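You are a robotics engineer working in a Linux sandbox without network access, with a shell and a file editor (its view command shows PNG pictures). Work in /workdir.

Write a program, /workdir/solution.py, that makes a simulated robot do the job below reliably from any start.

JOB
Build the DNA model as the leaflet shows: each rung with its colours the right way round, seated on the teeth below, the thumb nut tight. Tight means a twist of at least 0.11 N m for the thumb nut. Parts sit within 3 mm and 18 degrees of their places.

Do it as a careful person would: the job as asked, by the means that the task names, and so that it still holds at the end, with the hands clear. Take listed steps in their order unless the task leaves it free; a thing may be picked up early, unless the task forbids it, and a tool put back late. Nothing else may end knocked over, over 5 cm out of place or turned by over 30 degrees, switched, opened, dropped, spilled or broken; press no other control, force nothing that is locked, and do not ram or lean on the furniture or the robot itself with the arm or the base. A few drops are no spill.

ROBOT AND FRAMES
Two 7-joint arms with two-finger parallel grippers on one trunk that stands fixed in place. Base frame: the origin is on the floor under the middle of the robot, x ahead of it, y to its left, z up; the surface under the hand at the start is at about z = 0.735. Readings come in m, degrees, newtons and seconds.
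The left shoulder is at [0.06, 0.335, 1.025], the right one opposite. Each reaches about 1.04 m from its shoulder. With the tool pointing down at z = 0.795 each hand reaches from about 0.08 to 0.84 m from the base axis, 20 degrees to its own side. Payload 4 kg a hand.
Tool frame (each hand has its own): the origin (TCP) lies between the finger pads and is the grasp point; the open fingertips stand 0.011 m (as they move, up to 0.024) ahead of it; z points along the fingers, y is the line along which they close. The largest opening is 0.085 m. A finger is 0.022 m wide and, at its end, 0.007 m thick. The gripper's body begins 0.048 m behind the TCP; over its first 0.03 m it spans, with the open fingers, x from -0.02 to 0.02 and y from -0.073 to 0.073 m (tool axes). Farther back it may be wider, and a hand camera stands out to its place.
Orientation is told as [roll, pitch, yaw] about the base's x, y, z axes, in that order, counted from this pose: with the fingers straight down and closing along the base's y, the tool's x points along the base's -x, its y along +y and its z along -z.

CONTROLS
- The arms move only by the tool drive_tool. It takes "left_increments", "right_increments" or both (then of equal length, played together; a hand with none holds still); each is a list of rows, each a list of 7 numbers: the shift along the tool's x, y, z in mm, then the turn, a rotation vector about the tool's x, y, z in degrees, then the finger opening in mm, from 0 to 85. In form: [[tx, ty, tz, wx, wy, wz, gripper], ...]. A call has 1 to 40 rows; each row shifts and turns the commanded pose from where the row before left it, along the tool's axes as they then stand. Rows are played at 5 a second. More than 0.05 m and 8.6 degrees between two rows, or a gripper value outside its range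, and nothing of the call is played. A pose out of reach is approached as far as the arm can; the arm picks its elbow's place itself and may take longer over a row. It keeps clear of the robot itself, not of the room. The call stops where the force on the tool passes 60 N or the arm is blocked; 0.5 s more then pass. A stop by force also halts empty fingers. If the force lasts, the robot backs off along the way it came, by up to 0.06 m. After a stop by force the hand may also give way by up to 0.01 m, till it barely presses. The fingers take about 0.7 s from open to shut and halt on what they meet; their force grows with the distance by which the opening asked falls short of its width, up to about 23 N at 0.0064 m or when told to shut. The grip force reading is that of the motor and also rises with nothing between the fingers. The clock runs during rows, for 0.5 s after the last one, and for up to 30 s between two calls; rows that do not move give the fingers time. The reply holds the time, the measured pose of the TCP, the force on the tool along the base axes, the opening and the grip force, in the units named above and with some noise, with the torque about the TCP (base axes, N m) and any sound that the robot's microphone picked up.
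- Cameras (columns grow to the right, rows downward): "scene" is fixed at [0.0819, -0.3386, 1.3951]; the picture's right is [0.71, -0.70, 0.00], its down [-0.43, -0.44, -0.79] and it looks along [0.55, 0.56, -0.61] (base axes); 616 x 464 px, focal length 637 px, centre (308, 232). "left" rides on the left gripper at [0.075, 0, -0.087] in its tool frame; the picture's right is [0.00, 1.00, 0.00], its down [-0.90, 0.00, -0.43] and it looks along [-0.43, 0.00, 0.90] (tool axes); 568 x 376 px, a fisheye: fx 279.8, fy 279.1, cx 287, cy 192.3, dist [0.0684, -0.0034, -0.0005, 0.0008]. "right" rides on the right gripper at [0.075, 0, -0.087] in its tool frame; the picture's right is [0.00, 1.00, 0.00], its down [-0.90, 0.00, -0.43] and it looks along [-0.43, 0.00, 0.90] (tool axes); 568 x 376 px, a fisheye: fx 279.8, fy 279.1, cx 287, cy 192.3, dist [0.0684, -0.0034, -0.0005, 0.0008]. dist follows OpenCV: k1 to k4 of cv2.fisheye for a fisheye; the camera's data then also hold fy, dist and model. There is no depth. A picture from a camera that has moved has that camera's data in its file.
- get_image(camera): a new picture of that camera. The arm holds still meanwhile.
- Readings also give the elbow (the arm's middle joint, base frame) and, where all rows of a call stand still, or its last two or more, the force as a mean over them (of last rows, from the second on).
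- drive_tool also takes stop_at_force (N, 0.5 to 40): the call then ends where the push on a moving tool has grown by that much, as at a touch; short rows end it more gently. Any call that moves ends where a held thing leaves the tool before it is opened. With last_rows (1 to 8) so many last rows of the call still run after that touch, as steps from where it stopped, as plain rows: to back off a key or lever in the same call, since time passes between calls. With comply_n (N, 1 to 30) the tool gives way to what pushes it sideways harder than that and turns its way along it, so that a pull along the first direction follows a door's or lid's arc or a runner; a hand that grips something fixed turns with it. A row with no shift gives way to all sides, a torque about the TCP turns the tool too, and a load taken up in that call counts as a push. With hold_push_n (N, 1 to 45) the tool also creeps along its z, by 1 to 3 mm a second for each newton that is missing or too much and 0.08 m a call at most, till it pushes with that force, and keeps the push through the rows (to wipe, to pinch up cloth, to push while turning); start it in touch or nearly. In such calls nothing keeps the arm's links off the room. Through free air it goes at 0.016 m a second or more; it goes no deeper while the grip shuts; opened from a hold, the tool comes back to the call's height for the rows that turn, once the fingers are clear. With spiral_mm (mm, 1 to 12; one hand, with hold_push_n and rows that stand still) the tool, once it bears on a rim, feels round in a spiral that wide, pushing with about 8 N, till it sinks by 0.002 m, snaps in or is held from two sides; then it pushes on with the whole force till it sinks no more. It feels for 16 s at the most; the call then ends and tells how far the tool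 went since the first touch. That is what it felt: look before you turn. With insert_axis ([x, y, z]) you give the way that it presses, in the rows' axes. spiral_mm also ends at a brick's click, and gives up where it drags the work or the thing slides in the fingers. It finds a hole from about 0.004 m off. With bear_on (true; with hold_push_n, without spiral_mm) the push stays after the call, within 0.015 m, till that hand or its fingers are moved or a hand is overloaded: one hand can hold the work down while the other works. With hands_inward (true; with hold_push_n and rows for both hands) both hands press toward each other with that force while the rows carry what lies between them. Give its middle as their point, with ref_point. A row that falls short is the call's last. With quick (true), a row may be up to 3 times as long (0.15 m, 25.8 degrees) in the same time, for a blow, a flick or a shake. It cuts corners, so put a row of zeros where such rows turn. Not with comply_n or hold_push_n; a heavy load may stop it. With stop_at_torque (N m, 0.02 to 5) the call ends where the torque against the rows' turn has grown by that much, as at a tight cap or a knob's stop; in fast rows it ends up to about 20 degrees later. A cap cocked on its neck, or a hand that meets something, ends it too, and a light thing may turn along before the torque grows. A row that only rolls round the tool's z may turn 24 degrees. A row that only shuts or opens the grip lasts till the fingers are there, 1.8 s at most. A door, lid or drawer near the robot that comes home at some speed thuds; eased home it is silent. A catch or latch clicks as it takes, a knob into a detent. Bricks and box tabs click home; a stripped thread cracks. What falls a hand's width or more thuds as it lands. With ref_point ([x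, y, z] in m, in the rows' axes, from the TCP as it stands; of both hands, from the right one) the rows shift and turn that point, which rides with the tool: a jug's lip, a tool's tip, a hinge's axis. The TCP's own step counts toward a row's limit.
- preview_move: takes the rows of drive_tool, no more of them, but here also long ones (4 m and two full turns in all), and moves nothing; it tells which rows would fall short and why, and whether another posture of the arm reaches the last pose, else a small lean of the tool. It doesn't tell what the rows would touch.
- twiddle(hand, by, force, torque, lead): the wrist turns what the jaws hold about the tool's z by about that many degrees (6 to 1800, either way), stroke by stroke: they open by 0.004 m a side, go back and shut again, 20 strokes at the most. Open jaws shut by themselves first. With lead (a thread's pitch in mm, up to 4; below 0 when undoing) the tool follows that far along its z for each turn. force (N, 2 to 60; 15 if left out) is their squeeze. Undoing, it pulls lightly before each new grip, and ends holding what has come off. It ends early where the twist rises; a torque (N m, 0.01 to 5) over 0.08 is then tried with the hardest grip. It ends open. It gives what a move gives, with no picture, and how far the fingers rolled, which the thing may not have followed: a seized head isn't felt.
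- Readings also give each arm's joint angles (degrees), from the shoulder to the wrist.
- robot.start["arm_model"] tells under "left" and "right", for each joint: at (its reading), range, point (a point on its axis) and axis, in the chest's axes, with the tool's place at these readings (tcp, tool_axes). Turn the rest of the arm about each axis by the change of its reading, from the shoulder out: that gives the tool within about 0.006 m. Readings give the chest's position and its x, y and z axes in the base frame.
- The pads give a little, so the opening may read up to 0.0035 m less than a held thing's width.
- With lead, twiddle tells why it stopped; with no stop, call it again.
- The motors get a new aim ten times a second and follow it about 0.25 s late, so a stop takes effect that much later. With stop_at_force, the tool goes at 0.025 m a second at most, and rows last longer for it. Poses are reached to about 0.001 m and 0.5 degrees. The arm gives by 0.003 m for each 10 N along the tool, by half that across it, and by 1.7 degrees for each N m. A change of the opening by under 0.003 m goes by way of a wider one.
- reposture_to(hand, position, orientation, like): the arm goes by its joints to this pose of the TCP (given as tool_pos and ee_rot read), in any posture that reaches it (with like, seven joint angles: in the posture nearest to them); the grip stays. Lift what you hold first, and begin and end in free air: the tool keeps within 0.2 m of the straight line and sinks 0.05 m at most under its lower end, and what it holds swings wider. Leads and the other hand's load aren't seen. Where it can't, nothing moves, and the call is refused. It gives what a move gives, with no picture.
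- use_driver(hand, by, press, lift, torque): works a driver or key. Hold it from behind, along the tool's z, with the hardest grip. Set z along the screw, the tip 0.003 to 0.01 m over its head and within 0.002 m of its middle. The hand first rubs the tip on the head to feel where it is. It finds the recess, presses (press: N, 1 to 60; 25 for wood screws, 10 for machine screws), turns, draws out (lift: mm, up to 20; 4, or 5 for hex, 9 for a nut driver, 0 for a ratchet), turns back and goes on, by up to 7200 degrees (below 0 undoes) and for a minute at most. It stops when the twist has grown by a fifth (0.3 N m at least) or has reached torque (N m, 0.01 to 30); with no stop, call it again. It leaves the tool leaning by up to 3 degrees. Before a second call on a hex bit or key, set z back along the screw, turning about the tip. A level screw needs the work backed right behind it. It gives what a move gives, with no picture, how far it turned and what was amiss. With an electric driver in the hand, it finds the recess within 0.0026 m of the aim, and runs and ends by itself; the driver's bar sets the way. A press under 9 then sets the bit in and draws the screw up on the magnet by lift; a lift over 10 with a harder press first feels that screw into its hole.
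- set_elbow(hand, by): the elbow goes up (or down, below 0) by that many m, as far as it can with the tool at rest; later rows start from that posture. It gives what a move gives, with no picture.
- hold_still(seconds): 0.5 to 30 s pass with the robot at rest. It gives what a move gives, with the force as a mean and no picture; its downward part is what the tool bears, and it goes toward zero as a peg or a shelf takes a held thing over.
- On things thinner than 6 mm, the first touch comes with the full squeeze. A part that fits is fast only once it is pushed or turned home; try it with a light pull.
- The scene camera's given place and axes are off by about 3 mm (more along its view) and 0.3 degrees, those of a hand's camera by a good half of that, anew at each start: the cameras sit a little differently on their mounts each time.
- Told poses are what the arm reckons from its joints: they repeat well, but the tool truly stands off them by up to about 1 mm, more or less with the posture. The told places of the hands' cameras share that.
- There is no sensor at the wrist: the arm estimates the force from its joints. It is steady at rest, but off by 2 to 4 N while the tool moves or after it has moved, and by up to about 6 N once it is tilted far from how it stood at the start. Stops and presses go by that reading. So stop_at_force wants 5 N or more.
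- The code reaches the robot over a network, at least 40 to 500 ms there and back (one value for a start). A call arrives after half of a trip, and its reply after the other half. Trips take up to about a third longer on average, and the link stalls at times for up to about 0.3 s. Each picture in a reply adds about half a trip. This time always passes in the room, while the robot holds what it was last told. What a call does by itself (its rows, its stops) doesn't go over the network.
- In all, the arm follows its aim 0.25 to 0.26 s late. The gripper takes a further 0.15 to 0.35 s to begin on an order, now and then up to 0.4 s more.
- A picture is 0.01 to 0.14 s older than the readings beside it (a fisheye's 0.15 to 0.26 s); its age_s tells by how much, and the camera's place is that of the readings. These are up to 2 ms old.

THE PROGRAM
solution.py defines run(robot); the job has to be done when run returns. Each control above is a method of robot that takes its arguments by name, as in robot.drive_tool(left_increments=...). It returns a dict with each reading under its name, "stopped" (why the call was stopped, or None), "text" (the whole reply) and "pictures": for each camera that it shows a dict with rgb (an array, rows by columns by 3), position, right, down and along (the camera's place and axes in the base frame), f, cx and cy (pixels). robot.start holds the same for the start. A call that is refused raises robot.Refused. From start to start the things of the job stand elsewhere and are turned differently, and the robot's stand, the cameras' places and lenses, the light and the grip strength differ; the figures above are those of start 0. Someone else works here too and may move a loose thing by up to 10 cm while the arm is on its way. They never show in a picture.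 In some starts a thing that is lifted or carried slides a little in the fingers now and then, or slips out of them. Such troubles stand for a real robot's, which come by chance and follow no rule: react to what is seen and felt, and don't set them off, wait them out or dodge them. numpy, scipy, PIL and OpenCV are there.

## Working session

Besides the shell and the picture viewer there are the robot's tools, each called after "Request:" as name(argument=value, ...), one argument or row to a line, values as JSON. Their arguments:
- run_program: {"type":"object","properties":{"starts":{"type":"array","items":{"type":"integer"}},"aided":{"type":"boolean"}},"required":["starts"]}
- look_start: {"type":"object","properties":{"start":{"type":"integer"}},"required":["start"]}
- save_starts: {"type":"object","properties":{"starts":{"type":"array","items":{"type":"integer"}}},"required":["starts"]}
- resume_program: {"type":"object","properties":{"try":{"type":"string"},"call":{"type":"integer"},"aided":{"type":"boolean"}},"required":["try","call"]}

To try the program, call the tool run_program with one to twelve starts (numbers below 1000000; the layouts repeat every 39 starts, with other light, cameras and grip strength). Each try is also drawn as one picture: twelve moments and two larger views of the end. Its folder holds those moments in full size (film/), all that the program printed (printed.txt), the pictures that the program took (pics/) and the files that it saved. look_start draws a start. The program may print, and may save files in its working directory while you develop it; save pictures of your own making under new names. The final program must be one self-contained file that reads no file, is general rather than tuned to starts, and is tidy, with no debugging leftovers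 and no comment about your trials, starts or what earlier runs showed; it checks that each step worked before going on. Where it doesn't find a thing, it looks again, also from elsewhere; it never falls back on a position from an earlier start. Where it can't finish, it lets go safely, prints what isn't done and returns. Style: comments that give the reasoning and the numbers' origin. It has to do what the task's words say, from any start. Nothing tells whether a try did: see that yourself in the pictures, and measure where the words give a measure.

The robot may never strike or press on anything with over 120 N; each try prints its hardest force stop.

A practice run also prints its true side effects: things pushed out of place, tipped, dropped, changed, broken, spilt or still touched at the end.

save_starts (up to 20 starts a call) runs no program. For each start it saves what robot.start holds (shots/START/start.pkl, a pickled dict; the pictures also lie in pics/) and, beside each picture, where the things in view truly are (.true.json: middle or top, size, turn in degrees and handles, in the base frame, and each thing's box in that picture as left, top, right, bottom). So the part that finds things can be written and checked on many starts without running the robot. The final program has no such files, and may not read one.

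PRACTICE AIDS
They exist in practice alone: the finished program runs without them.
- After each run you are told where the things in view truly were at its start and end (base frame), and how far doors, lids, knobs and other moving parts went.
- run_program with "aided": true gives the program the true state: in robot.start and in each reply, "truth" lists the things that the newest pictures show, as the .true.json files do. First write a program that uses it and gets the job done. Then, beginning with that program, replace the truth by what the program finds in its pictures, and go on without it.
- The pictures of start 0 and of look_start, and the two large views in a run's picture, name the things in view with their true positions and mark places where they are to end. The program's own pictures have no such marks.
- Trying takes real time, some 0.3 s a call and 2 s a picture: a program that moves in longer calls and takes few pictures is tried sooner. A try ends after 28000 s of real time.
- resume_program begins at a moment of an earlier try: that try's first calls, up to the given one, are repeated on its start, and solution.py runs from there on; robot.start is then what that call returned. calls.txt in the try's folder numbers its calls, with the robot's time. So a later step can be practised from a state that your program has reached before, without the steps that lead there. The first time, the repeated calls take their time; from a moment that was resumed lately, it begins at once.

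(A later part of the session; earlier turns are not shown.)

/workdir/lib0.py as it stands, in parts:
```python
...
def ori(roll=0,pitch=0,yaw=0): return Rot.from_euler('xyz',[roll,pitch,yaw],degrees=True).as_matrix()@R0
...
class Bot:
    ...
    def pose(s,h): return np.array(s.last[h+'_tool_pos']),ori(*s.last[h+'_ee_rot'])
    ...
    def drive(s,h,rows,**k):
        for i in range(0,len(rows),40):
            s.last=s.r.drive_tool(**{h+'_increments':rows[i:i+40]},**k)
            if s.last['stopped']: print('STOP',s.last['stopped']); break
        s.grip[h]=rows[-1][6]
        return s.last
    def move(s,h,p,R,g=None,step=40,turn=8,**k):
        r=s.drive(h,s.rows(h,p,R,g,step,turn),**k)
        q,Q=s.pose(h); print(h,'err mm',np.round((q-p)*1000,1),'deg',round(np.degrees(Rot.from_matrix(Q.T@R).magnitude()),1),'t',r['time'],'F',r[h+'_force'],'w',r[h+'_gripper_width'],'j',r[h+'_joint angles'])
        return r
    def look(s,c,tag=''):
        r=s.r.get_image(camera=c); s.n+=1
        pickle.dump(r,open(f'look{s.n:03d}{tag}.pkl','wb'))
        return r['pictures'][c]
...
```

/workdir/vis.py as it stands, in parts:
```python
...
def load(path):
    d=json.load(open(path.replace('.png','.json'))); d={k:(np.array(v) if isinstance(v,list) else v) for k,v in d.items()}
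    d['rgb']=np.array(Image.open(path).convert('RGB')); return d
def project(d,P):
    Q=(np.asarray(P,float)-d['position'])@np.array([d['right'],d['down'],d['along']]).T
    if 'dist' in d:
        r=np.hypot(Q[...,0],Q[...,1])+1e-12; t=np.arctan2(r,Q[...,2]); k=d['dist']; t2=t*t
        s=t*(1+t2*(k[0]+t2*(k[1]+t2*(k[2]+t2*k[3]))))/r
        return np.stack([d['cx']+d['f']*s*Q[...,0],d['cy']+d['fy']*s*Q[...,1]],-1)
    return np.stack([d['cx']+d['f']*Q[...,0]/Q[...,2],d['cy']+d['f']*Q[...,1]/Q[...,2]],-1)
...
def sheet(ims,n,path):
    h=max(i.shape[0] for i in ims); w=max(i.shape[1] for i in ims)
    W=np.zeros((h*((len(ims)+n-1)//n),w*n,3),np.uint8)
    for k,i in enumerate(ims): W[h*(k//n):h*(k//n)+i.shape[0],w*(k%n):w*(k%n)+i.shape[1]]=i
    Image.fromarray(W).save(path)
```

View /workdir/v/a.png

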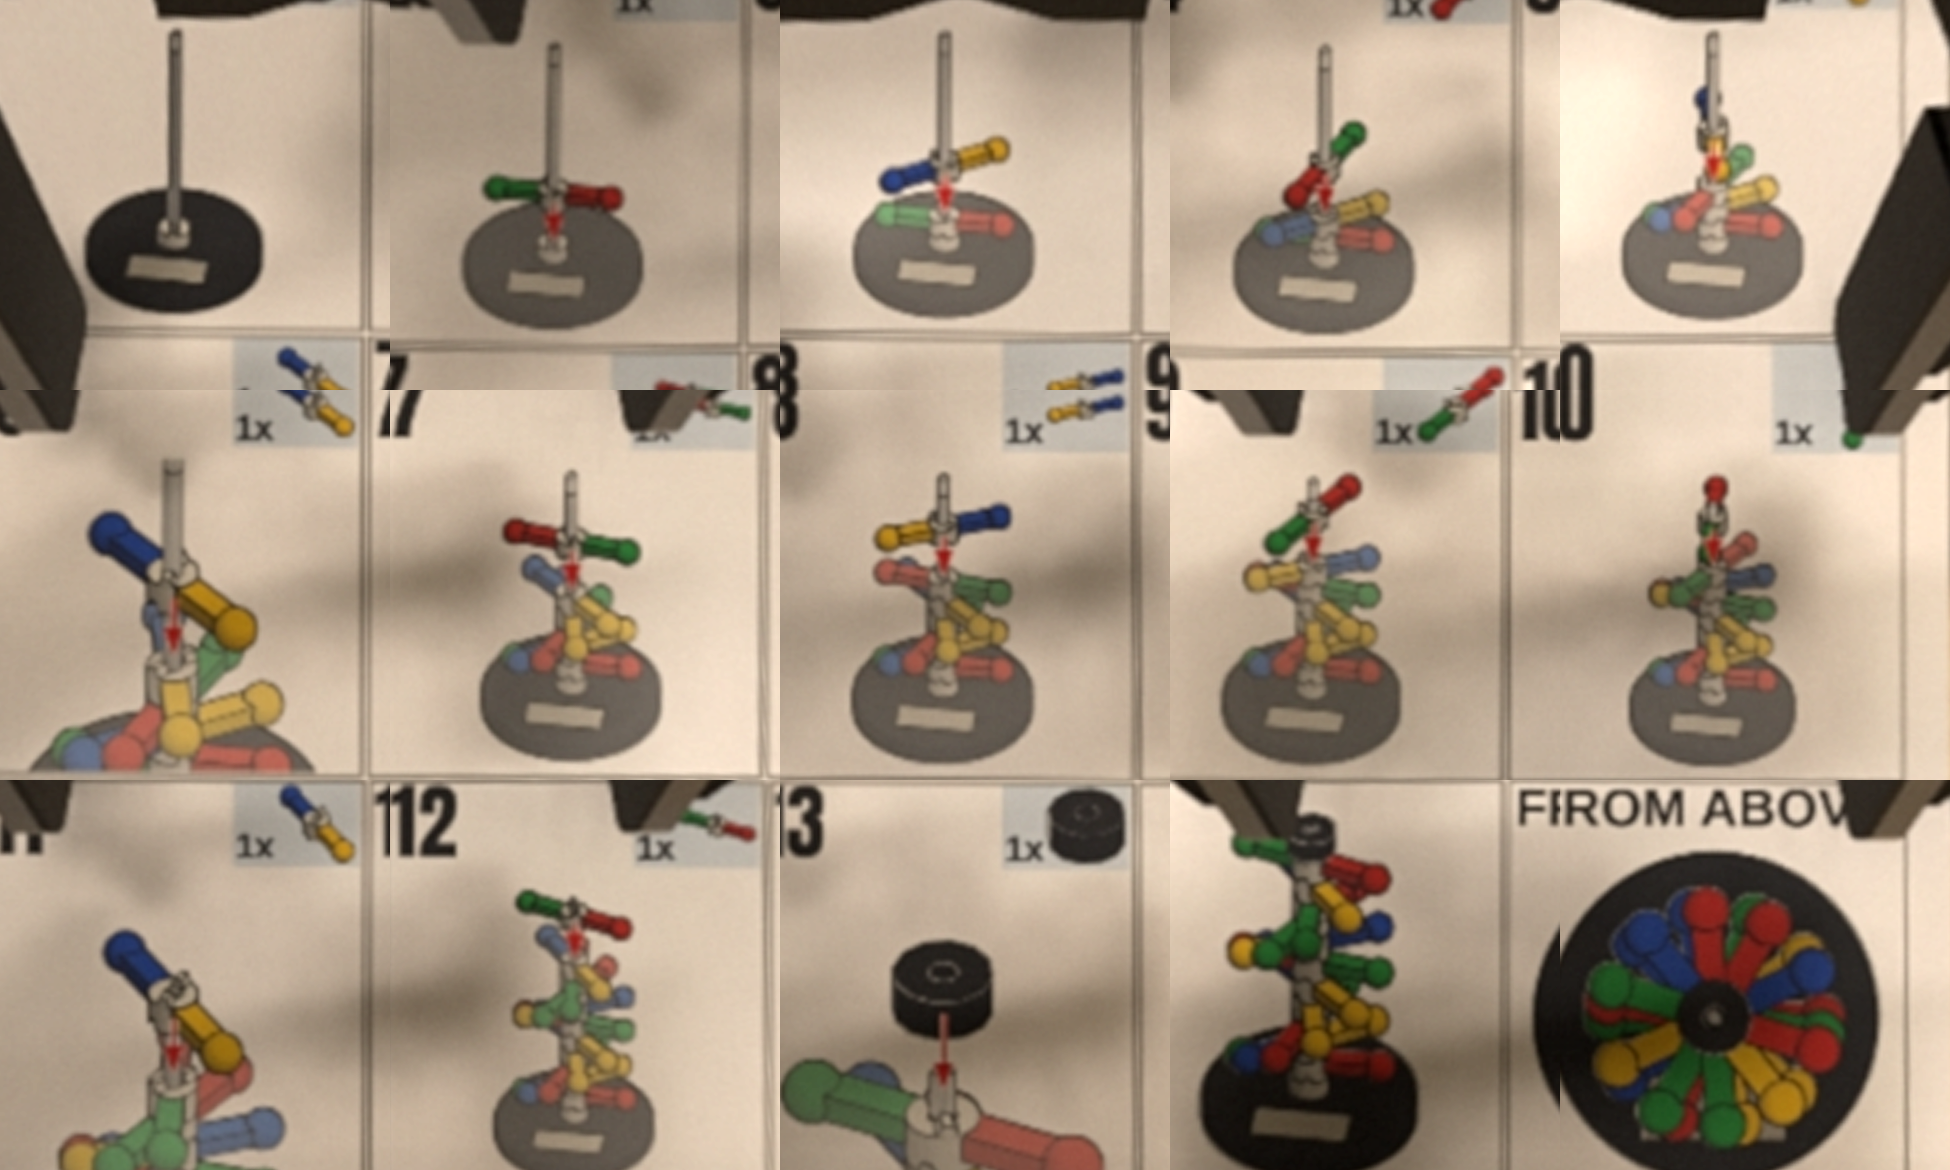

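```bash
cd /workdir; python3 -c "
from vis import *
f=sorted(glob.glob('runs/005_start0/pics/*.png'))[-7:]
ims=[]
for p,c in zip(f,[(538,378,765),(538,378,765),(538,378,765),(538,378,765),(588,179,765),(588,179,945),(702,-116,760)]):
    d=load(p); u,v=project(d,np.array(c)/1000); print(p,u,v)
    im=cv2.getRectSubPix(d['rgb'],(160,120),(float(u),float(v)))
    ims.append(np.clip(cv2.resize(im[::-1,::-1],None,fx=4,fy=4,interpolation=cv2.INTER_CUBIC)*1.3,0,255).astype(np.uint8))
ims.append(load(f[1])['rgb']); ims.append(load(f[5])['rgb'])
sheet(ims,3,'v/a.png')
"
```

```text
runs/005_start0/pics/046_left.png 280.5321801124973 191.23305655535898
runs/005_start0/pics/049_left.png 287.28565031874786 233.0546494576701
runs/005_start0/pics/056_left.png 287.9689277200744 230.63045373251657
runs/005_start0/pics/062_left.png 284.03093849465057 203.33009048188384
runs/005_start0/pics/068_left.png 285.64286863717274 321.7307927441044
runs/005_start0/pics/076_left.png 285.7238640601591 252.3489170828454
runs/005_start0/pics/081_right.png 289.440907560662 233.6661918501403
```

View /workdir/v/a.png

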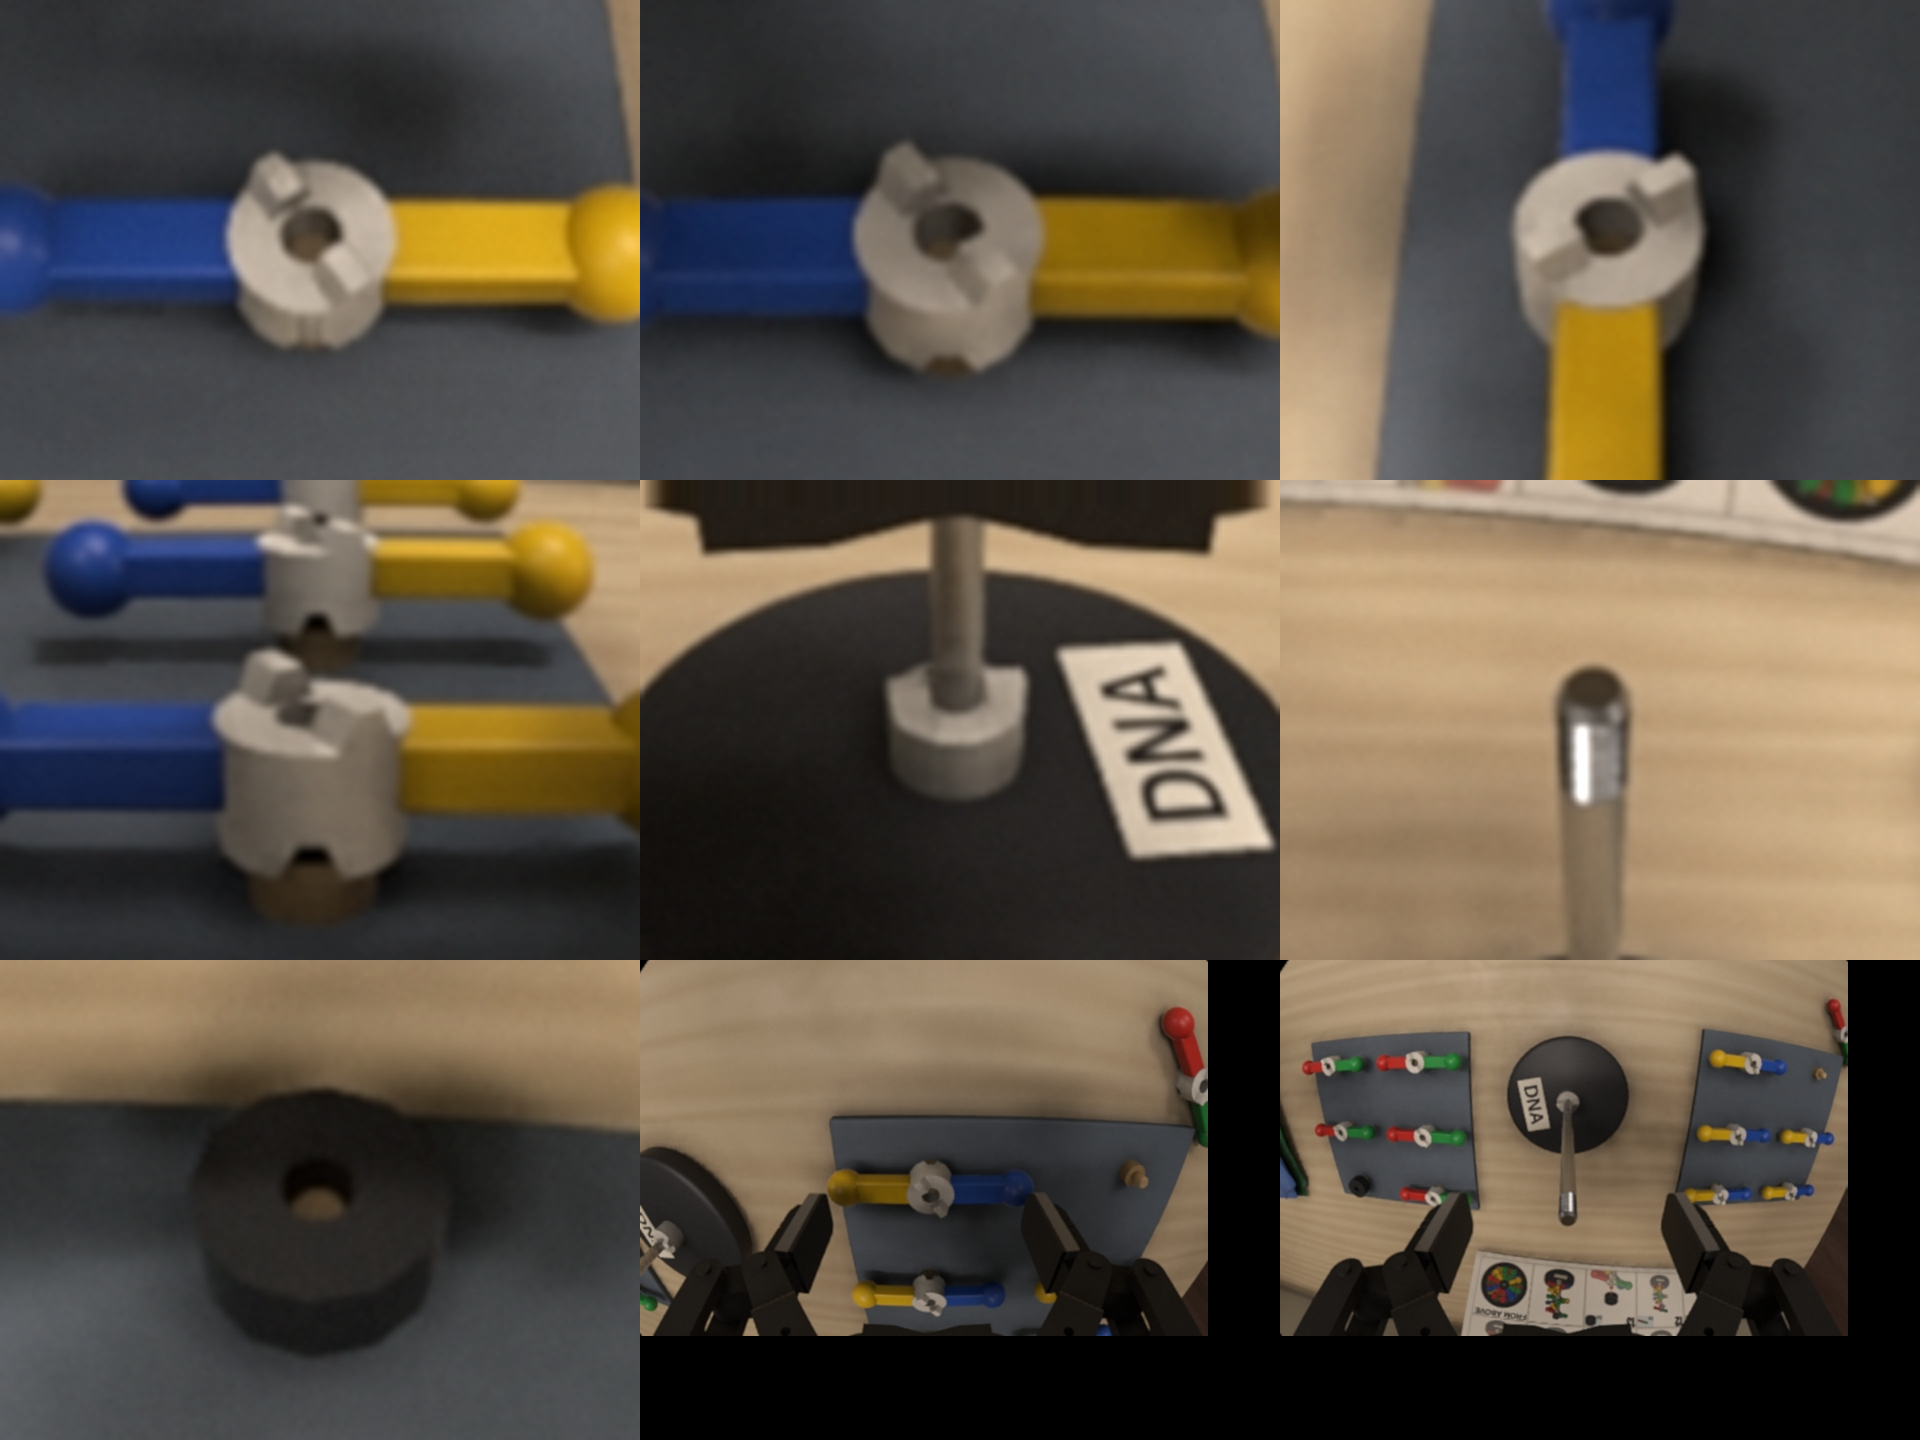

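```bash
cd /workdir; cat >> lib0.py <<'E'
def Rz(a): return Rot.from_euler('z',a,degrees=True).as_matrix()
def lean_pose(hub,az,th=25,L=0.012,h0=0.002):
    t=np.radians(th); R=Rz(az-180)@ori(0,-th,0)
    out=Rz(az)@[1,0,0]
    corner=np.array(hub)+out*L+[0,0,h0]
    return corner-R@[0.011,0,0.024],R
E
cat lib0.py > solution.py; cat >> solution.py <<'E'
def run(robot):
    import time
    b=Bot(robot); h='right'
    b.move('left',[0.4,0.5,1.05],ori())
    r=robot.preview_move(right_increments=[[0,0,0,0,0,-90,85],[0,0,0,0,0,180,85],[-400,0,0,0,0,0,85]]); print(r)
    r=robot.preview_move(right_increments=[[0,0,0,0,0,170,85],[0,0,0,0,0,100,85]]); print(r)
    p,R=lean_pose([0.541,0.02,0.751],86)
    b.move(h,p+[0,0,0.08],R,40); robot.hold_still(seconds=0.5); b.look(h)
    b.move(h,p+[0,0,0.03],R,40); robot.hold_still(seconds=0.5); b.look(h)
    b.move(h,p,R,40,step=10); robot.hold_still(seconds=0.5); b.look(h)
    print(b.drive(h,[[0,0,0,0,0,0,0]])['text']); b.look(h)
    b.move(h,p+[0,0,0.03],R,step=10); robot.hold_still(seconds=0.5); b.look(h)
    b.move(h,p+[0,0,0.23],R)
    p,R=lean_pose([0.588,0.179,0.957],189)
    b.move(h,p+[0,0,0.03],R); b.look('scene')
    for dy in (-0.03,0.03,0):
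        b.move(h,p+[0,dy,0],R,step=15); robot.hold_still(seconds=0.5); b.look(h)
    print(robot.hold_still(seconds=0.5)['text'])
    print(b.move(h,p-[0,0,0.025],R,step=3,stop_at_force=5)['text']); b.look(h); b.look('scene')
    print(robot.hold_still(seconds=0.5)['text'])
E
```

```text
(no output)
```

Request:
run_program(
  starts=[0],
)

```text
start 0: the program ran to its end; ended at 46 s after 34 calls; force stops 0; side effects: dna rung is still touched; picture: runs/006_start0/film.png
truly, at the start (base frame, m): helix stand middle [0.588, 0.179, 0.842], turned 9.0 degrees; green and red rung middle [0.481, 0.541, 0.745], turned -141.0 degrees; blue and yellow rung middle [0.709, 0.5, 0.761], turned -91.0 degrees; green and red rung middle [0.626, 0.014, 0.761], turned -94.0 degrees; blue and yellow rung middle [0.538, 0.378, 0.761], turned -91.0 degrees; blue and yellow rung middle [0.708, 0.376, 0.761], turned -91.0 degrees; green and red rung middle [0.617, -0.11, 0.761], turned -94.0 degrees; blue and yellow rung middle [0.624, 0.501, 0.761], turned -91.0 degrees; green and red rung middle [0.541, 0.02, 0.761], turned -94.0 degrees; green and red rung middle [0.711, 0.007, 0.761], turned -94.0 degrees; blue and yellow rung middle [0.623, 0.377, 0.761], turned -91.0 degrees; green and red rung middle [0.532, -0.104, 0.761], turned -94.0 degrees; thumb nut middle [0.702, -0.116, 0.758], turned -94.0 degrees; rung board middle [0.621, -0.048, 0.747], turned -94.0 degrees; folded blue t-shirt middle [0.626, -0.367, 0.766], turned -89.0 degrees; folded green t-shirt middle [0.628, -0.363, 0.745], turned -91.0 degrees
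truly, at the end (base frame, m): helix stand middle [0.588, 0.179, 0.842], turned 9.0 degrees; green and red rung middle [0.481, 0.541, 0.745], turned -141.0 degrees; blue and yellow rung middle [0.709, 0.5, 0.761], turned -91.0 degrees; green and red rung middle [0.626, 0.014, 0.761], turned -94.0 degrees; blue and yellow rung middle [0.538, 0.378, 0.761], turned -91.0 degrees; blue and yellow rung middle [0.708, 0.376, 0.761], turned -91.0 degrees; green and red rung middle [0.617, -0.11, 0.761], turned -94.0 degrees; blue and yellow rung middle [0.624, 0.501, 0.761], turned -91.0 degrees; green and red rung middle [0.589, 0.179, 0.942], turned 9.0 degrees; green and red rung middle [0.711, 0.007, 0.761], turned -94.0 degrees; blue and yellow rung middle [0.623, 0.377, 0.761], turned -91.0 degrees; green and red rung middle [0.532, -0.104, 0.761], turned -94.0 degrees; thumb nut middle [0.702, -0.116, 0.758], turned -94.0 degrees; rung board middle [0.621, -0.048, 0.747], turned -94.0 degrees; rung board middle [0.624, 0.439, 0.747], turned -91.0 degrees; helix leaflet middle [0.95, 0.234, 0.868], turned -98.0 degrees
 t 37.0 F [1.3, -0.3, 0.1] w 0.0221 j [56.9, 47.8, 14.0, 50.2, 6.3, 63.9, 137.8]
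time: 40.4
left_tool_pos: [0.4004, 0.4998, 1.0507]
left_ee_rot: [0.1, 0.0, 0.0]
left_force: [1.0, -0.5, 0.1]
left_mean force: [0.99, -0.26, 0.13]
left_wrist_torque: [0.14, 0.25, -0.06]
left_gripper_width: 0.0852
left_grip_force: 0.1
left_joint angles: [-78.7, 29.5, -80.8, 92.6, 29.4, 83.2, 175.4]
left_elbow: [0.0892, 0.5301, 1.3939]
right_tool_pos: [0.5758, 0.1766, 0.9864]
right_ee_rot: [-0.3, -24.9, 8.8]
right_force: [1.0, -0.7, 0.6]
right_mean force: [0.91, -0.75, 0.49]
right_wrist_torque: [-0.01, 0.36, 0.0]
right_gripper_width: 0.0221
right_grip_force: 22.2
right_joint angles: [56.9, 47.8, 14.0, 50.1, 6.3, 64.0, 137.8]
right_elbow: [0.2349, -0.0711, 1.3061]
chest position: [-0.0003, -0.0, 1.0247]
chest axes: [[1.0, 0.0, 0.0], [0.0, 1.0, 0.0], [0.0, 0.0, 1.0]]
right err mm [-0.1  0.7 -0.2] deg 0.3 t 43.0 F [-0.2, -1.6, 1.7] w 0.0221 j [57.1, 48.2, 13.7, 54.2, 6.9, 59.0, 137.0]
time: 43.0
left_tool_pos: [0.4003, 0.4998, 1.0507]
left_ee_rot: [0.1, 0.0, 0.0]
left_force: [0.9, -0.7, 0.2]
left_wrist_torque: [0.14, 0.18, -0.11]
left_gripper_width: 0.0852
left_grip_force: 0.1
left_joint angles: [-78.7, 29.5, -80.8, 92.6, 29.4, 83.2, 175.4]
left_elbow: [0.0892, 0.5301, 1.3939]
right_tool_pos: [0.5759, 0.1778, 0.9602]
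right_ee_rot: [0.0, -25.2, 9.2]
right_force: [-0.2, -1.6, 1.7]
right_wrist_torque: [0.23, 0.3, 0.12]
right_gripper_width: 0.0221
right_grip_force: 22.8
right_joint angles: [57.1, 48.2, 13.7, 54.2, 6.9, 59.0, 137.0]
right_elbow: [0.236, -0.069, 1.3041]
right joints allow a turn about the tool's z of: [340.0, -50.0]
chest position: [-0.0003, -0.0, 1.0247]
chest axes: [[1.0, 0.0, 0.0], [0.0, 1.0, 0.0], [0.0, 0.0, 1.0]]
time: 45.4
left_tool_pos: [0.4004, 0.4998, 1.0507]
left_ee_rot: [0.1, 0.0, 0.0]
left_force: [0.8, -0.6, 0.4]
left_mean force: [0.76, -0.62, 0.4]
left_wrist_torque: [0.11, 0.16, -0.1]
left_gripper_width: 0.0852
left_grip_force: 0.0
left_joint angles: [-78.7, 29.5, -80.8, 92.6, 29.4, 83.2, 175.4]
left_elbow: [0.0892, 0.5301, 1.3939]
right_tool_pos: [0.5759, 0.1778, 0.9601]
right_ee_rot: [0.0, -25.2, 9.2]
right_force: [0.0, -1.6, 1.1]
right_mean force: [-0.1, -1.52, 1.25]
right_wrist_torque: [0.27, 0.25, 0.15]
right_gripper_width: 0.0221
right_grip_force: 22.7
right_joint angles: [57.1, 48.2, 13.7, 54.3, 6.8, 58.9, 137.0]
right_elbow: [0.236, -0.069, 1.3041]
chest position: [-0.0003, -0.0, 1.0247]
chest axes: [[1.0, 0.0, 0.0], [0.0, 1.0, 0.0], [0.0, 0.0, 1.0]]
```

```bash
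cd /workdir; cat runs/006_start0/printed.txt | grep -v -e '^left_' -e chest -e elbow | cut -c1-600; python3 -c "
from vis import *
f=sorted(glob.glob('runs/006_start0/pics/*.png'))[3:]
print(f)
sheet([load(p)['rgb'] for p in f],3,'v/a.png')
"
```

```text
left err mm [ 0.3 -0.1  0.5] deg 0.3 t 2.6 F [1.5, -0.9, -0.6] w 0.0852 j [-79.1, 29.6, -81.1, 92.7, 29.4, 83.0, 175.5]
{'stopped': None, 'text': 'right hand would fall short: row 1, 2 (row 1: joint 6, 7 at its end (1 is at the shoulder); short by 0.002 m and 19.0 degrees; another posture of the arm reaches the last pose)', 'right hand would fall short': 'row 1, 2 (row 1: joint 6, 7 at its end (1 is at the shoulder); short by 0.002 m and 19.0 degrees; another posture of the arm reaches the last pose)', 'pictures': {}}
{'stopped': None, 'text': 'every row is in reach', 'every row is in reach': '', 'pictures': {}}
right err mm [ 0.1 -0.2 -0.5] deg 0.3 t 6.8 F [-0.7, 0.7, 1.6] w 0.0404 j [44.1, 66.7, -3.3, 33.0, 18.9, 99.7, 39.9]
right err mm [-0.  -0.   0.9] deg 0.5 t 10.1 F [-1.0, 1.3, 1.1] w 0.0404 j [44.3, 69.2, -3.2, 36.6, 19.2, 93.9, 38.3]
right err mm [ 0.3 -0.  -1. ] deg 0.3 t 13.8 F [-0.3, -0.7, 1.7] w 0.0404 j [44.0, 71.6, -3.3, 37.0, 18.8, 91.3, 37.5]
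time: 17.1
right_tool_pos: [0.5421, 0.0322, 0.7789]
right_ee_rot: [-0.3, -25.0, -94.0]
right_force: [-0.5, 0.2, 1.7]
right_mean force: [-0.46, 0.09, 1.8]
right_wrist_torque: [0.01, -0.1, 0.12]
right_gripper_width: 0.0221
right_grip_force: 22.6
right_joint angles: [44.0, 71.5, -3.4, 37.1, 18.8, 91.3, 37.5]
right joints allow a turn about the tool's z of: [230.0, -150.0]
right err mm [-0.1  0.3  0.6] deg 0.2 t 19.4 F [-0.3, -0.8, -1.5] w 0.0221 j [44.2, 69.1, -3.3, 36.7, 19.0, 93.8, 38.0]
right err mm [ -0.5  -2.  -19.7] deg 1.6 t 24.3 F [-0.9, 0.0, -0.5] w 0.0221 j [48.7, 63.7, 29.4, 15.9, -6.7, 117.4, 52.2]
right err mm [-0.8  0.5 -0.2] deg 0.3 t 27.8 F [0.2, -1.4, -1.3] w 0.0221 j [56.5, 47.1, 13.5, 46.1, 6.5, 68.3, 138.5]
right err mm [ 0.1 -0.1 -0.4] deg 0.5 t 29.8 F [1.4, 0.2, 1.1] w 0.0221 j [55.0, 43.7, 12.7, 58.4, 7.0, 58.9, 139.2]
right err mm [ 0.  -0.3 -0.5] deg 0.3 t 33.6 F [0.5, -1.6, -0.7] w 0.0221 j [57.2, 51.7, 12.4, 42.4, 7.4, 67.6, 136.4]
right err mm [-0.1 -0.8  1. ] deg 0.4 t 37.0 F [1.3, -0.3, 0.1] w 0.0221 j [56.9, 47.8, 14.0, 50.2, 6.3, 63.9, 137.8]
time: 40.4
right_tool_pos: [0.5758, 0.1766, 0.9864]
right_ee_rot: [-0.3, -24.9, 8.8]
right_force: [1.0, -0.7, 0.6]
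right_mean force: [0.91, -0.75, 0.49]
right_wrist_torque: [-0.01, 0.36, 0.0]
right_gripper_width: 0.0221
right_grip_force: 22.2
right_joint angles: [56.9, 47.8, 14.0, 50.1, 6.3, 64.0, 137.8]
right err mm [-0.1  0.7 -0.2] deg 0.3 t 43.0 F [-0.2, -1.6, 1.7] w 0.0221 j [57.1, 48.2, 13.7, 54.2, 6.9, 59.0, 137.0]
time: 43.0
right_tool_pos: [0.5759, 0.1778, 0.9602]
right_ee_rot: [0.0, -25.2, 9.2]
right_force: [-0.2, -1.6, 1.7]
right_wrist_torque: [0.23, 0.3, 0.12]
right_gripper_width: 0.0221
right_grip_force: 22.8
right_joint angles: [57.1, 48.2, 13.7, 54.2, 6.9, 59.0, 137.0]
right joints allow a turn about the tool's z of: [340.0, -50.0]
time: 45.4
right_tool_pos: [0.5759, 0.1778, 0.9601]
right_ee_rot: [0.0, -25.2, 9.2]
right_force: [0.0, -1.6, 1.1]
right_mean force: [-0.1, -1.52, 1.25]
right_wrist_torque: [0.27, 0.25, 0.15]
right_gripper_width: 0.0221
right_grip_force: 22.7
right_joint angles: [57.1, 48.2, 13.7, 54.3, 6.8, 58.9, 137.0]
['runs/006_start0/pics/007_right.png', 'runs/006_start0/pics/010_right.png', 'runs/006_start0/pics/014_right.png', 'runs/006_start0/pics/016_right.png', 'runs/006_start0/pics/020_right.png', 'runs/006_start0/pics/024_scene.png', 'runs/006_start0/pics/027_right.png', 'runs/006_start0/pics/031_right.png', 'runs/006_start0/pics/034_right.png', 'runs/006_start0/pics/038_right.png', 'runs/006_start0/pics/039_scene.png']
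```

View /workdir/v/a.png

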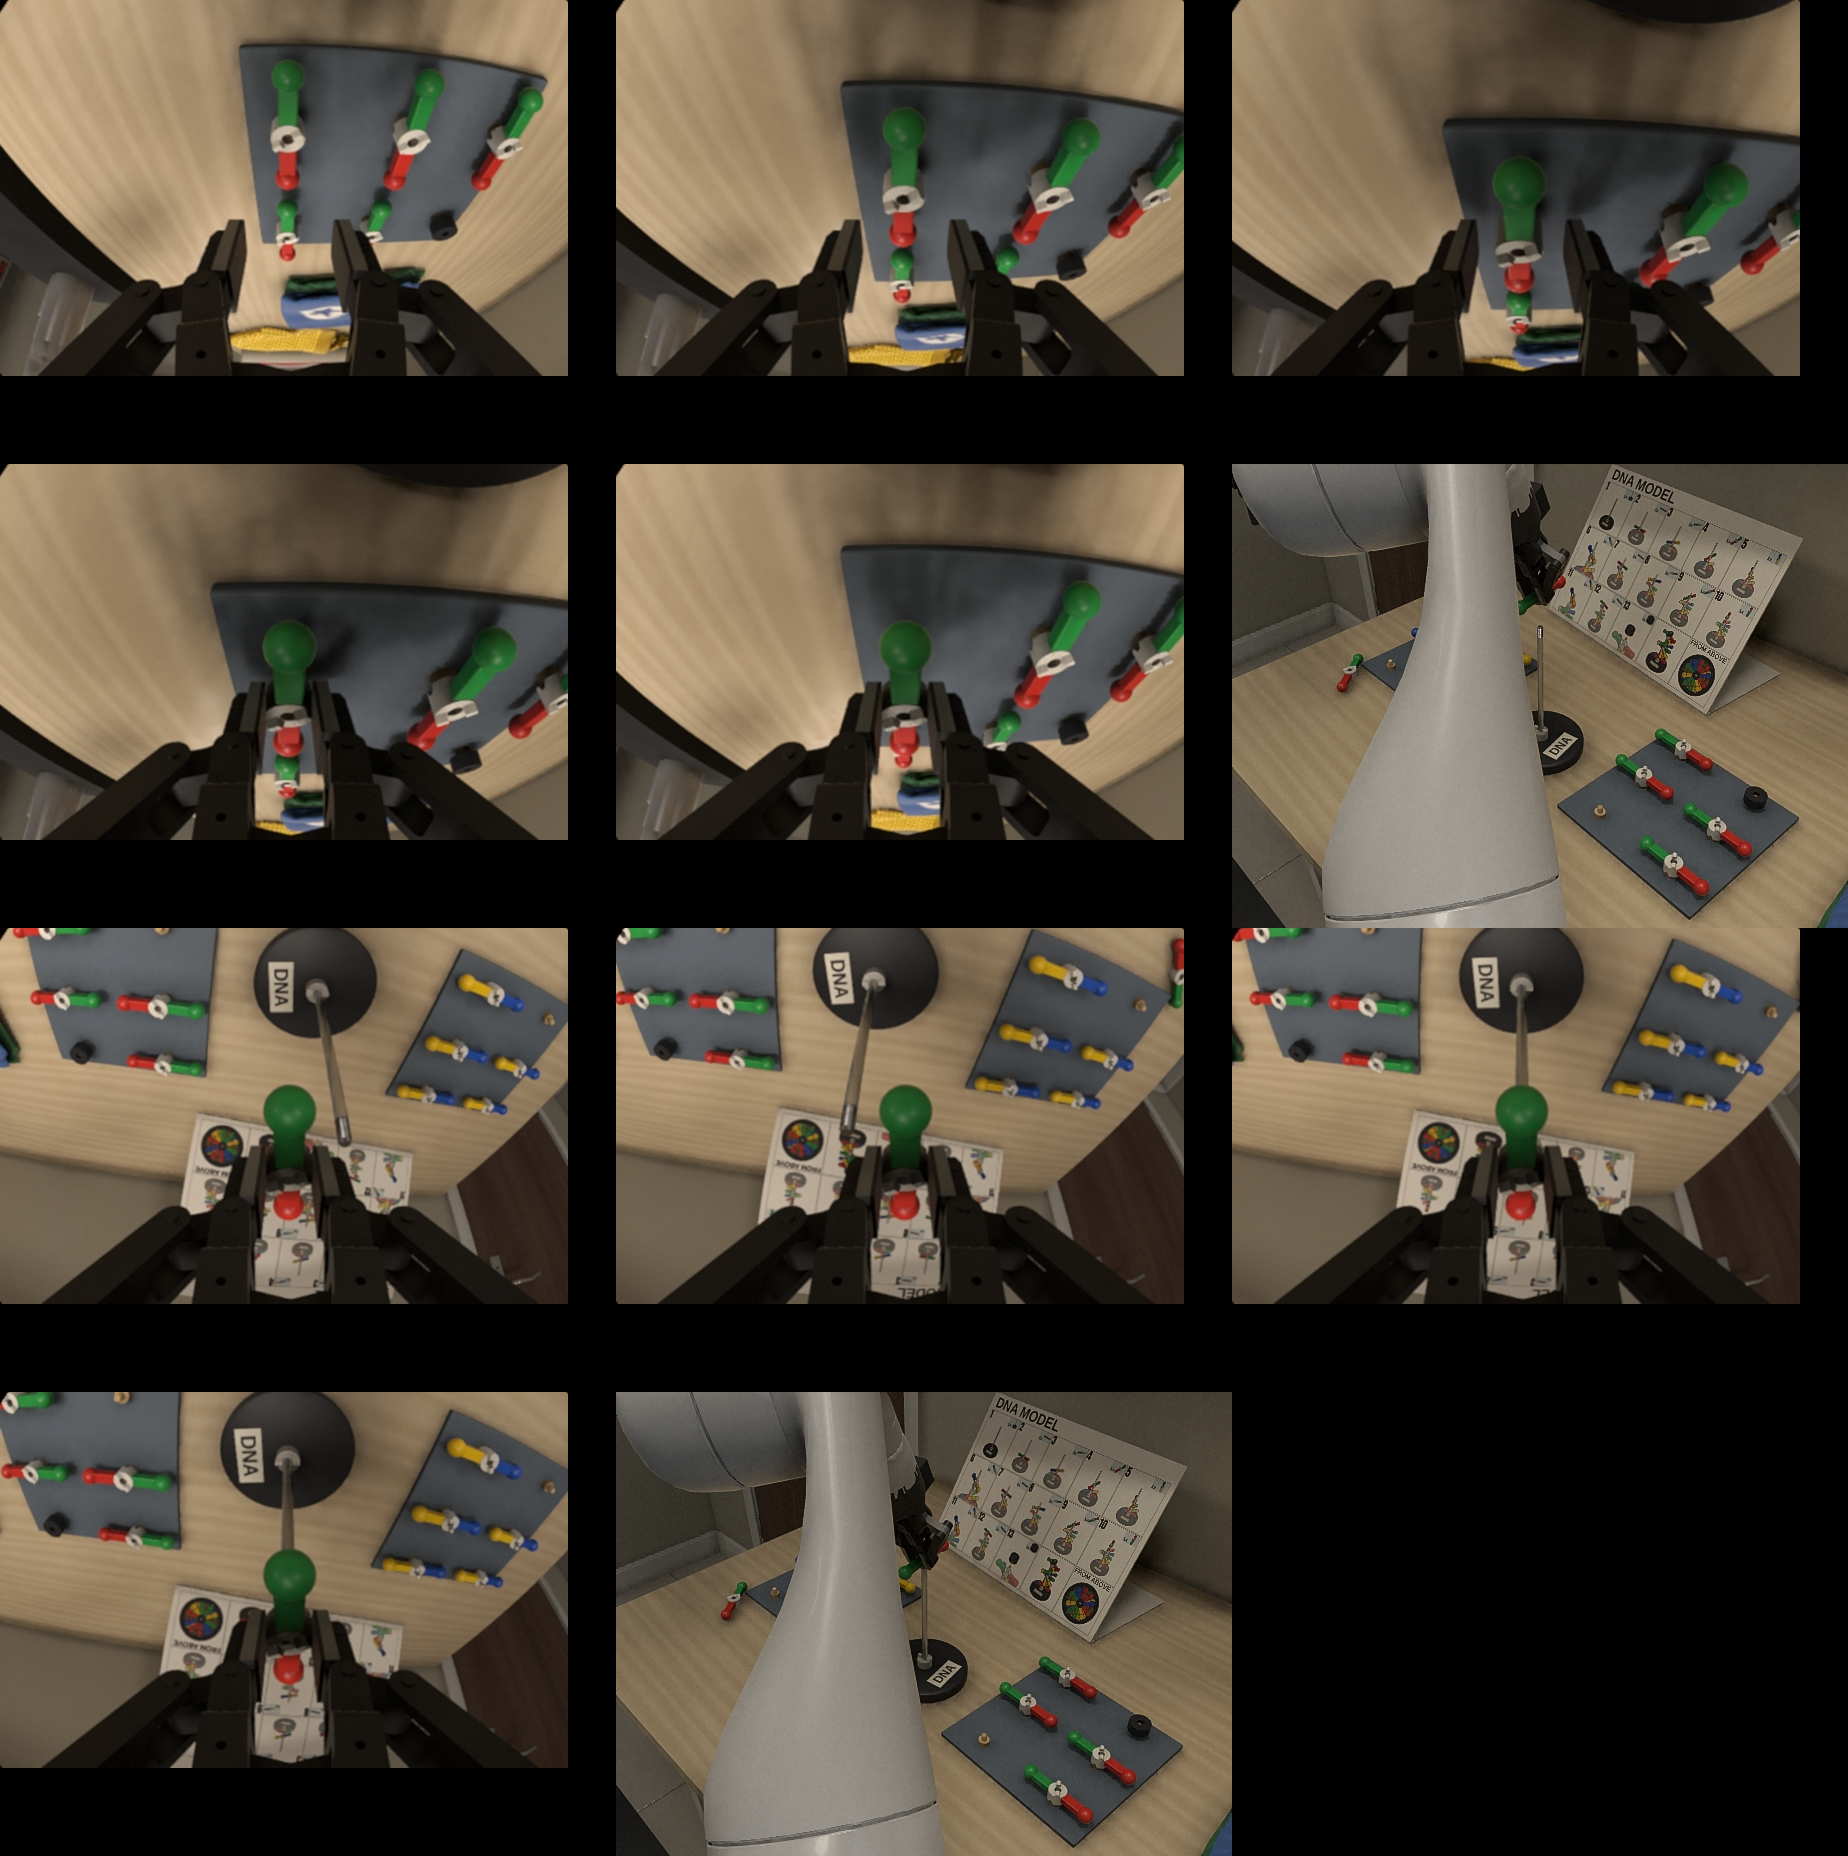

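```bash
cd /workdir; sed -i "s/q,Q=s.pose(h); print(h,/q,Q=s.pose(h); log(h,/; s/print('STOP'/log('STOP'/" lib0.py; cat >> lib0.py <<'E'
def log(*a):
    with open('log.txt','a') as f: print(*a,file=f)
E
cat lib0.py > solution.py; cat >> solution.py <<'E'
def run(robot):
    import time
    b=Bot(robot); h='left'; t0=time.time(); log('begin',t0)
    R=ori(0,-25,0)
    b.move(h,[0.5,0.3,1.05],R)
    def rel(d,n=1):
        p,Q=b.pose(h); b.drive(h,[[*(np.array(d)/n),0,0,0,85]]*n); q,Q2=b.pose(h)
        log(d,n,'moved',np.round(Q.T@(q-p)*1000,1),'rot',np.round(Rot.from_matrix(Q.T@Q2).as_rotvec(degrees=True),1),b.last['time'],round(time.time()-t0,1))
    for d in ([0,0,0],[0,0,0],[0.3,0,0],[0.3,0,0],[0.3,0,0],[0,0.5,0],[0,-0.5,0],[0,0,1],[2,0,0],[0,0,0],[-2,0,0],[0,10,0],[0,0,0],[0,-10,0],[40,0,0],[0,0,0],[-40,0,0],[0,0,0]): rel(d)
    rel([0,0,20],10); rel([0,0,-20],10)
    log('t',time.time()-t0); robot.hold_still(seconds=10); log('t hold10',time.time()-t0)
    for i in range(3): b.look(h); log('t pic',time.time()-t0)
    b.look('scene'); log('t scene',time.time()-t0)
    x=time.process_time(); a=np.random.rand(1000,1000); a@a; log('cpu',time.process_time()-x, 'end',time.time())
E
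```

```text
(no output)
```

Request:
run_program(
  starts=[3,34],
)

```text
start 3: the program ran to its end; ended at 33 s after 26 calls; force stops 0; side effects: none; picture: runs/007_start3/film.png
truly, at the start (base frame, m): helix stand middle [0.629, 0.106, 0.842], turned 176.0 degrees; green and red rung middle [0.59, 0.382, 0.761], turned -90.0 degrees; blue and yellow rung middle [0.761, 0.414, 0.753], turned 151.0 degrees; green and red rung middle [0.677, -0.083, 0.761], turned -90.0 degrees; blue and yellow rung middle [0.59, 0.258, 0.761], turned -90.0 degrees; blue and yellow rung middle [0.797, 0.252, 0.751], turned -136.0 degrees; green and red rung middle [0.678, -0.207, 0.761], turned -90.0 degrees; blue and yellow rung middle [0.675, 0.382, 0.761], turned -90.0 degrees; green and red rung middle [0.592, -0.084, 0.761], turned -90.0 degrees; green and red rung middle [0.762, -0.083, 0.761], turned -90.0 degrees; blue and yellow rung middle [0.675, 0.258, 0.761], turned -90.0 degrees; green and red rung middle [0.593, -0.208, 0.761], turned -90.0 degrees; thumb nut middle [0.763, -0.207, 0.758], turned -90.0 degrees; rung board middle [0.675, 0.32, 0.747], turned -90.0 degrees; rung board middle [0.678, -0.145, 0.747], turned -90.0 degrees; folded blue t-shirt middle [0.676, -0.467, 0.766], turned -89.0 degrees
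truly, at the end (base frame, m): helix stand middle [0.629, 0.106, 0.842], turned 176.0 degrees; green and red rung middle [0.59, 0.382, 0.761], turned -90.0 degrees; blue and yellow rung middle [0.761, 0.414, 0.753], turned 151.0 degrees; green and red rung middle [0.677, -0.083, 0.761], turned -90.0 degrees; blue and yellow rung middle [0.59, 0.258, 0.761], turned -90.0 degrees; blue and yellow rung middle [0.797, 0.252, 0.751], turned -136.0 degrees; green and red rung middle [0.678, -0.207, 0.761], turned -90.0 degrees; blue and yellow rung middle [0.675, 0.382, 0.761], turned -90.0 degrees; green and red rung middle [0.592, -0.084, 0.761], turned -90.0 degrees; green and red rung middle [0.762, -0.083, 0.761], turned -90.0 degrees; blue and yellow rung middle [0.675, 0.258, 0.761], turned -90.0 degrees; green and red rung middle [0.593, -0.208, 0.761], turned -90.0 degrees; thumb nut middle [0.763, -0.207, 0.758], turned -90.0 degrees; rung board middle [0.675, 0.32, 0.747], turned -90.0 degrees; rung board middle [0.678, -0.145, 0.747], turned -90.0 degrees; folded blue t-shirt middle [0.676, -0.467, 0.766], turned -89.0 degrees

start 34: the program ran to its end; ended at 35 s after 26 calls; force stops 0; side effects: none; picture: runs/007_start34/film.png
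truly, at the start (base frame, m): helix stand middle [0.681, 0.087, 0.842], turned 126.0 degrees; green and red rung middle [0.485, 0.389, 0.761], turned -90.0 degrees; blue and yellow rung middle [0.672, 0.455, 0.748], turned 155.0 degrees; green and red rung middle [0.581, -0.092, 0.761], turned -94.0 degrees; blue and yellow rung middle [0.485, 0.265, 0.761], turned -90.0 degrees; blue and yellow rung middle [0.655, 0.264, 0.761], turned -90.0 degrees; green and red rung middle [0.571, -0.216, 0.761], turned -94.0 degrees; blue and yellow rung middle [0.57, 0.389, 0.761], turned -90.0 degrees; green and red rung middle [0.496, -0.085, 0.761], turned -94.0 degrees; green and red rung middle [0.665, -0.098, 0.761], turned -94.0 degrees; blue and yellow rung middle [0.57, 0.265, 0.761], turned -90.0 degrees; green and red rung middle [0.486, -0.209, 0.761], turned -94.0 degrees; thumb nut middle [0.656, -0.222, 0.758], turned -94.0 degrees; rung board middle [0.576, -0.154, 0.747], turned -94.0 degrees; folded blue t-shirt middle [0.576, -0.467, 0.766], turned -89.0 degrees; folded green t-shirt middle [0.578, -0.463, 0.745], turned -91.0 degrees
truly, at the end (base frame, m): helix stand middle [0.681, 0.087, 0.842], turned 126.0 degrees; green and red rung middle [0.485, 0.389, 0.761], turned -90.0 degrees; blue and yellow rung middle [0.672, 0.455, 0.748], turned 155.0 degrees; green and red rung middle [0.581, -0.092, 0.761], turned -94.0 degrees; blue and yellow rung middle [0.485, 0.265, 0.761], turned -90.0 degrees; blue and yellow rung middle [0.655, 0.264, 0.761], turned -90.0 degrees; green and red rung middle [0.571, -0.216, 0.761], turned -94.0 degrees; blue and yellow rung middle [0.57, 0.389, 0.761], turned -90.0 degrees; green and red rung middle [0.496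, -0.085, 0.761], turned -94.0 degrees; green and red rung middle [0.665, -0.098, 0.761], turned -94.0 degrees; blue and yellow rung middle [0.57, 0.265, 0.761], turned -90.0 degrees; green and red rung middle [0.486, -0.209, 0.761], turned -94.0 degrees; thumb nut middle [0.656, -0.222, 0.758], turned -94.0 degrees; rung board middle [0.57, 0.327, 0.747], turned -90.0 degrees; rung board middle [0.576, -0.154, 0.747], turned -94.0 degrees; folded blue t-shirt middle [0.576, -0.467, 0.766], turned -89.0 degrees
```

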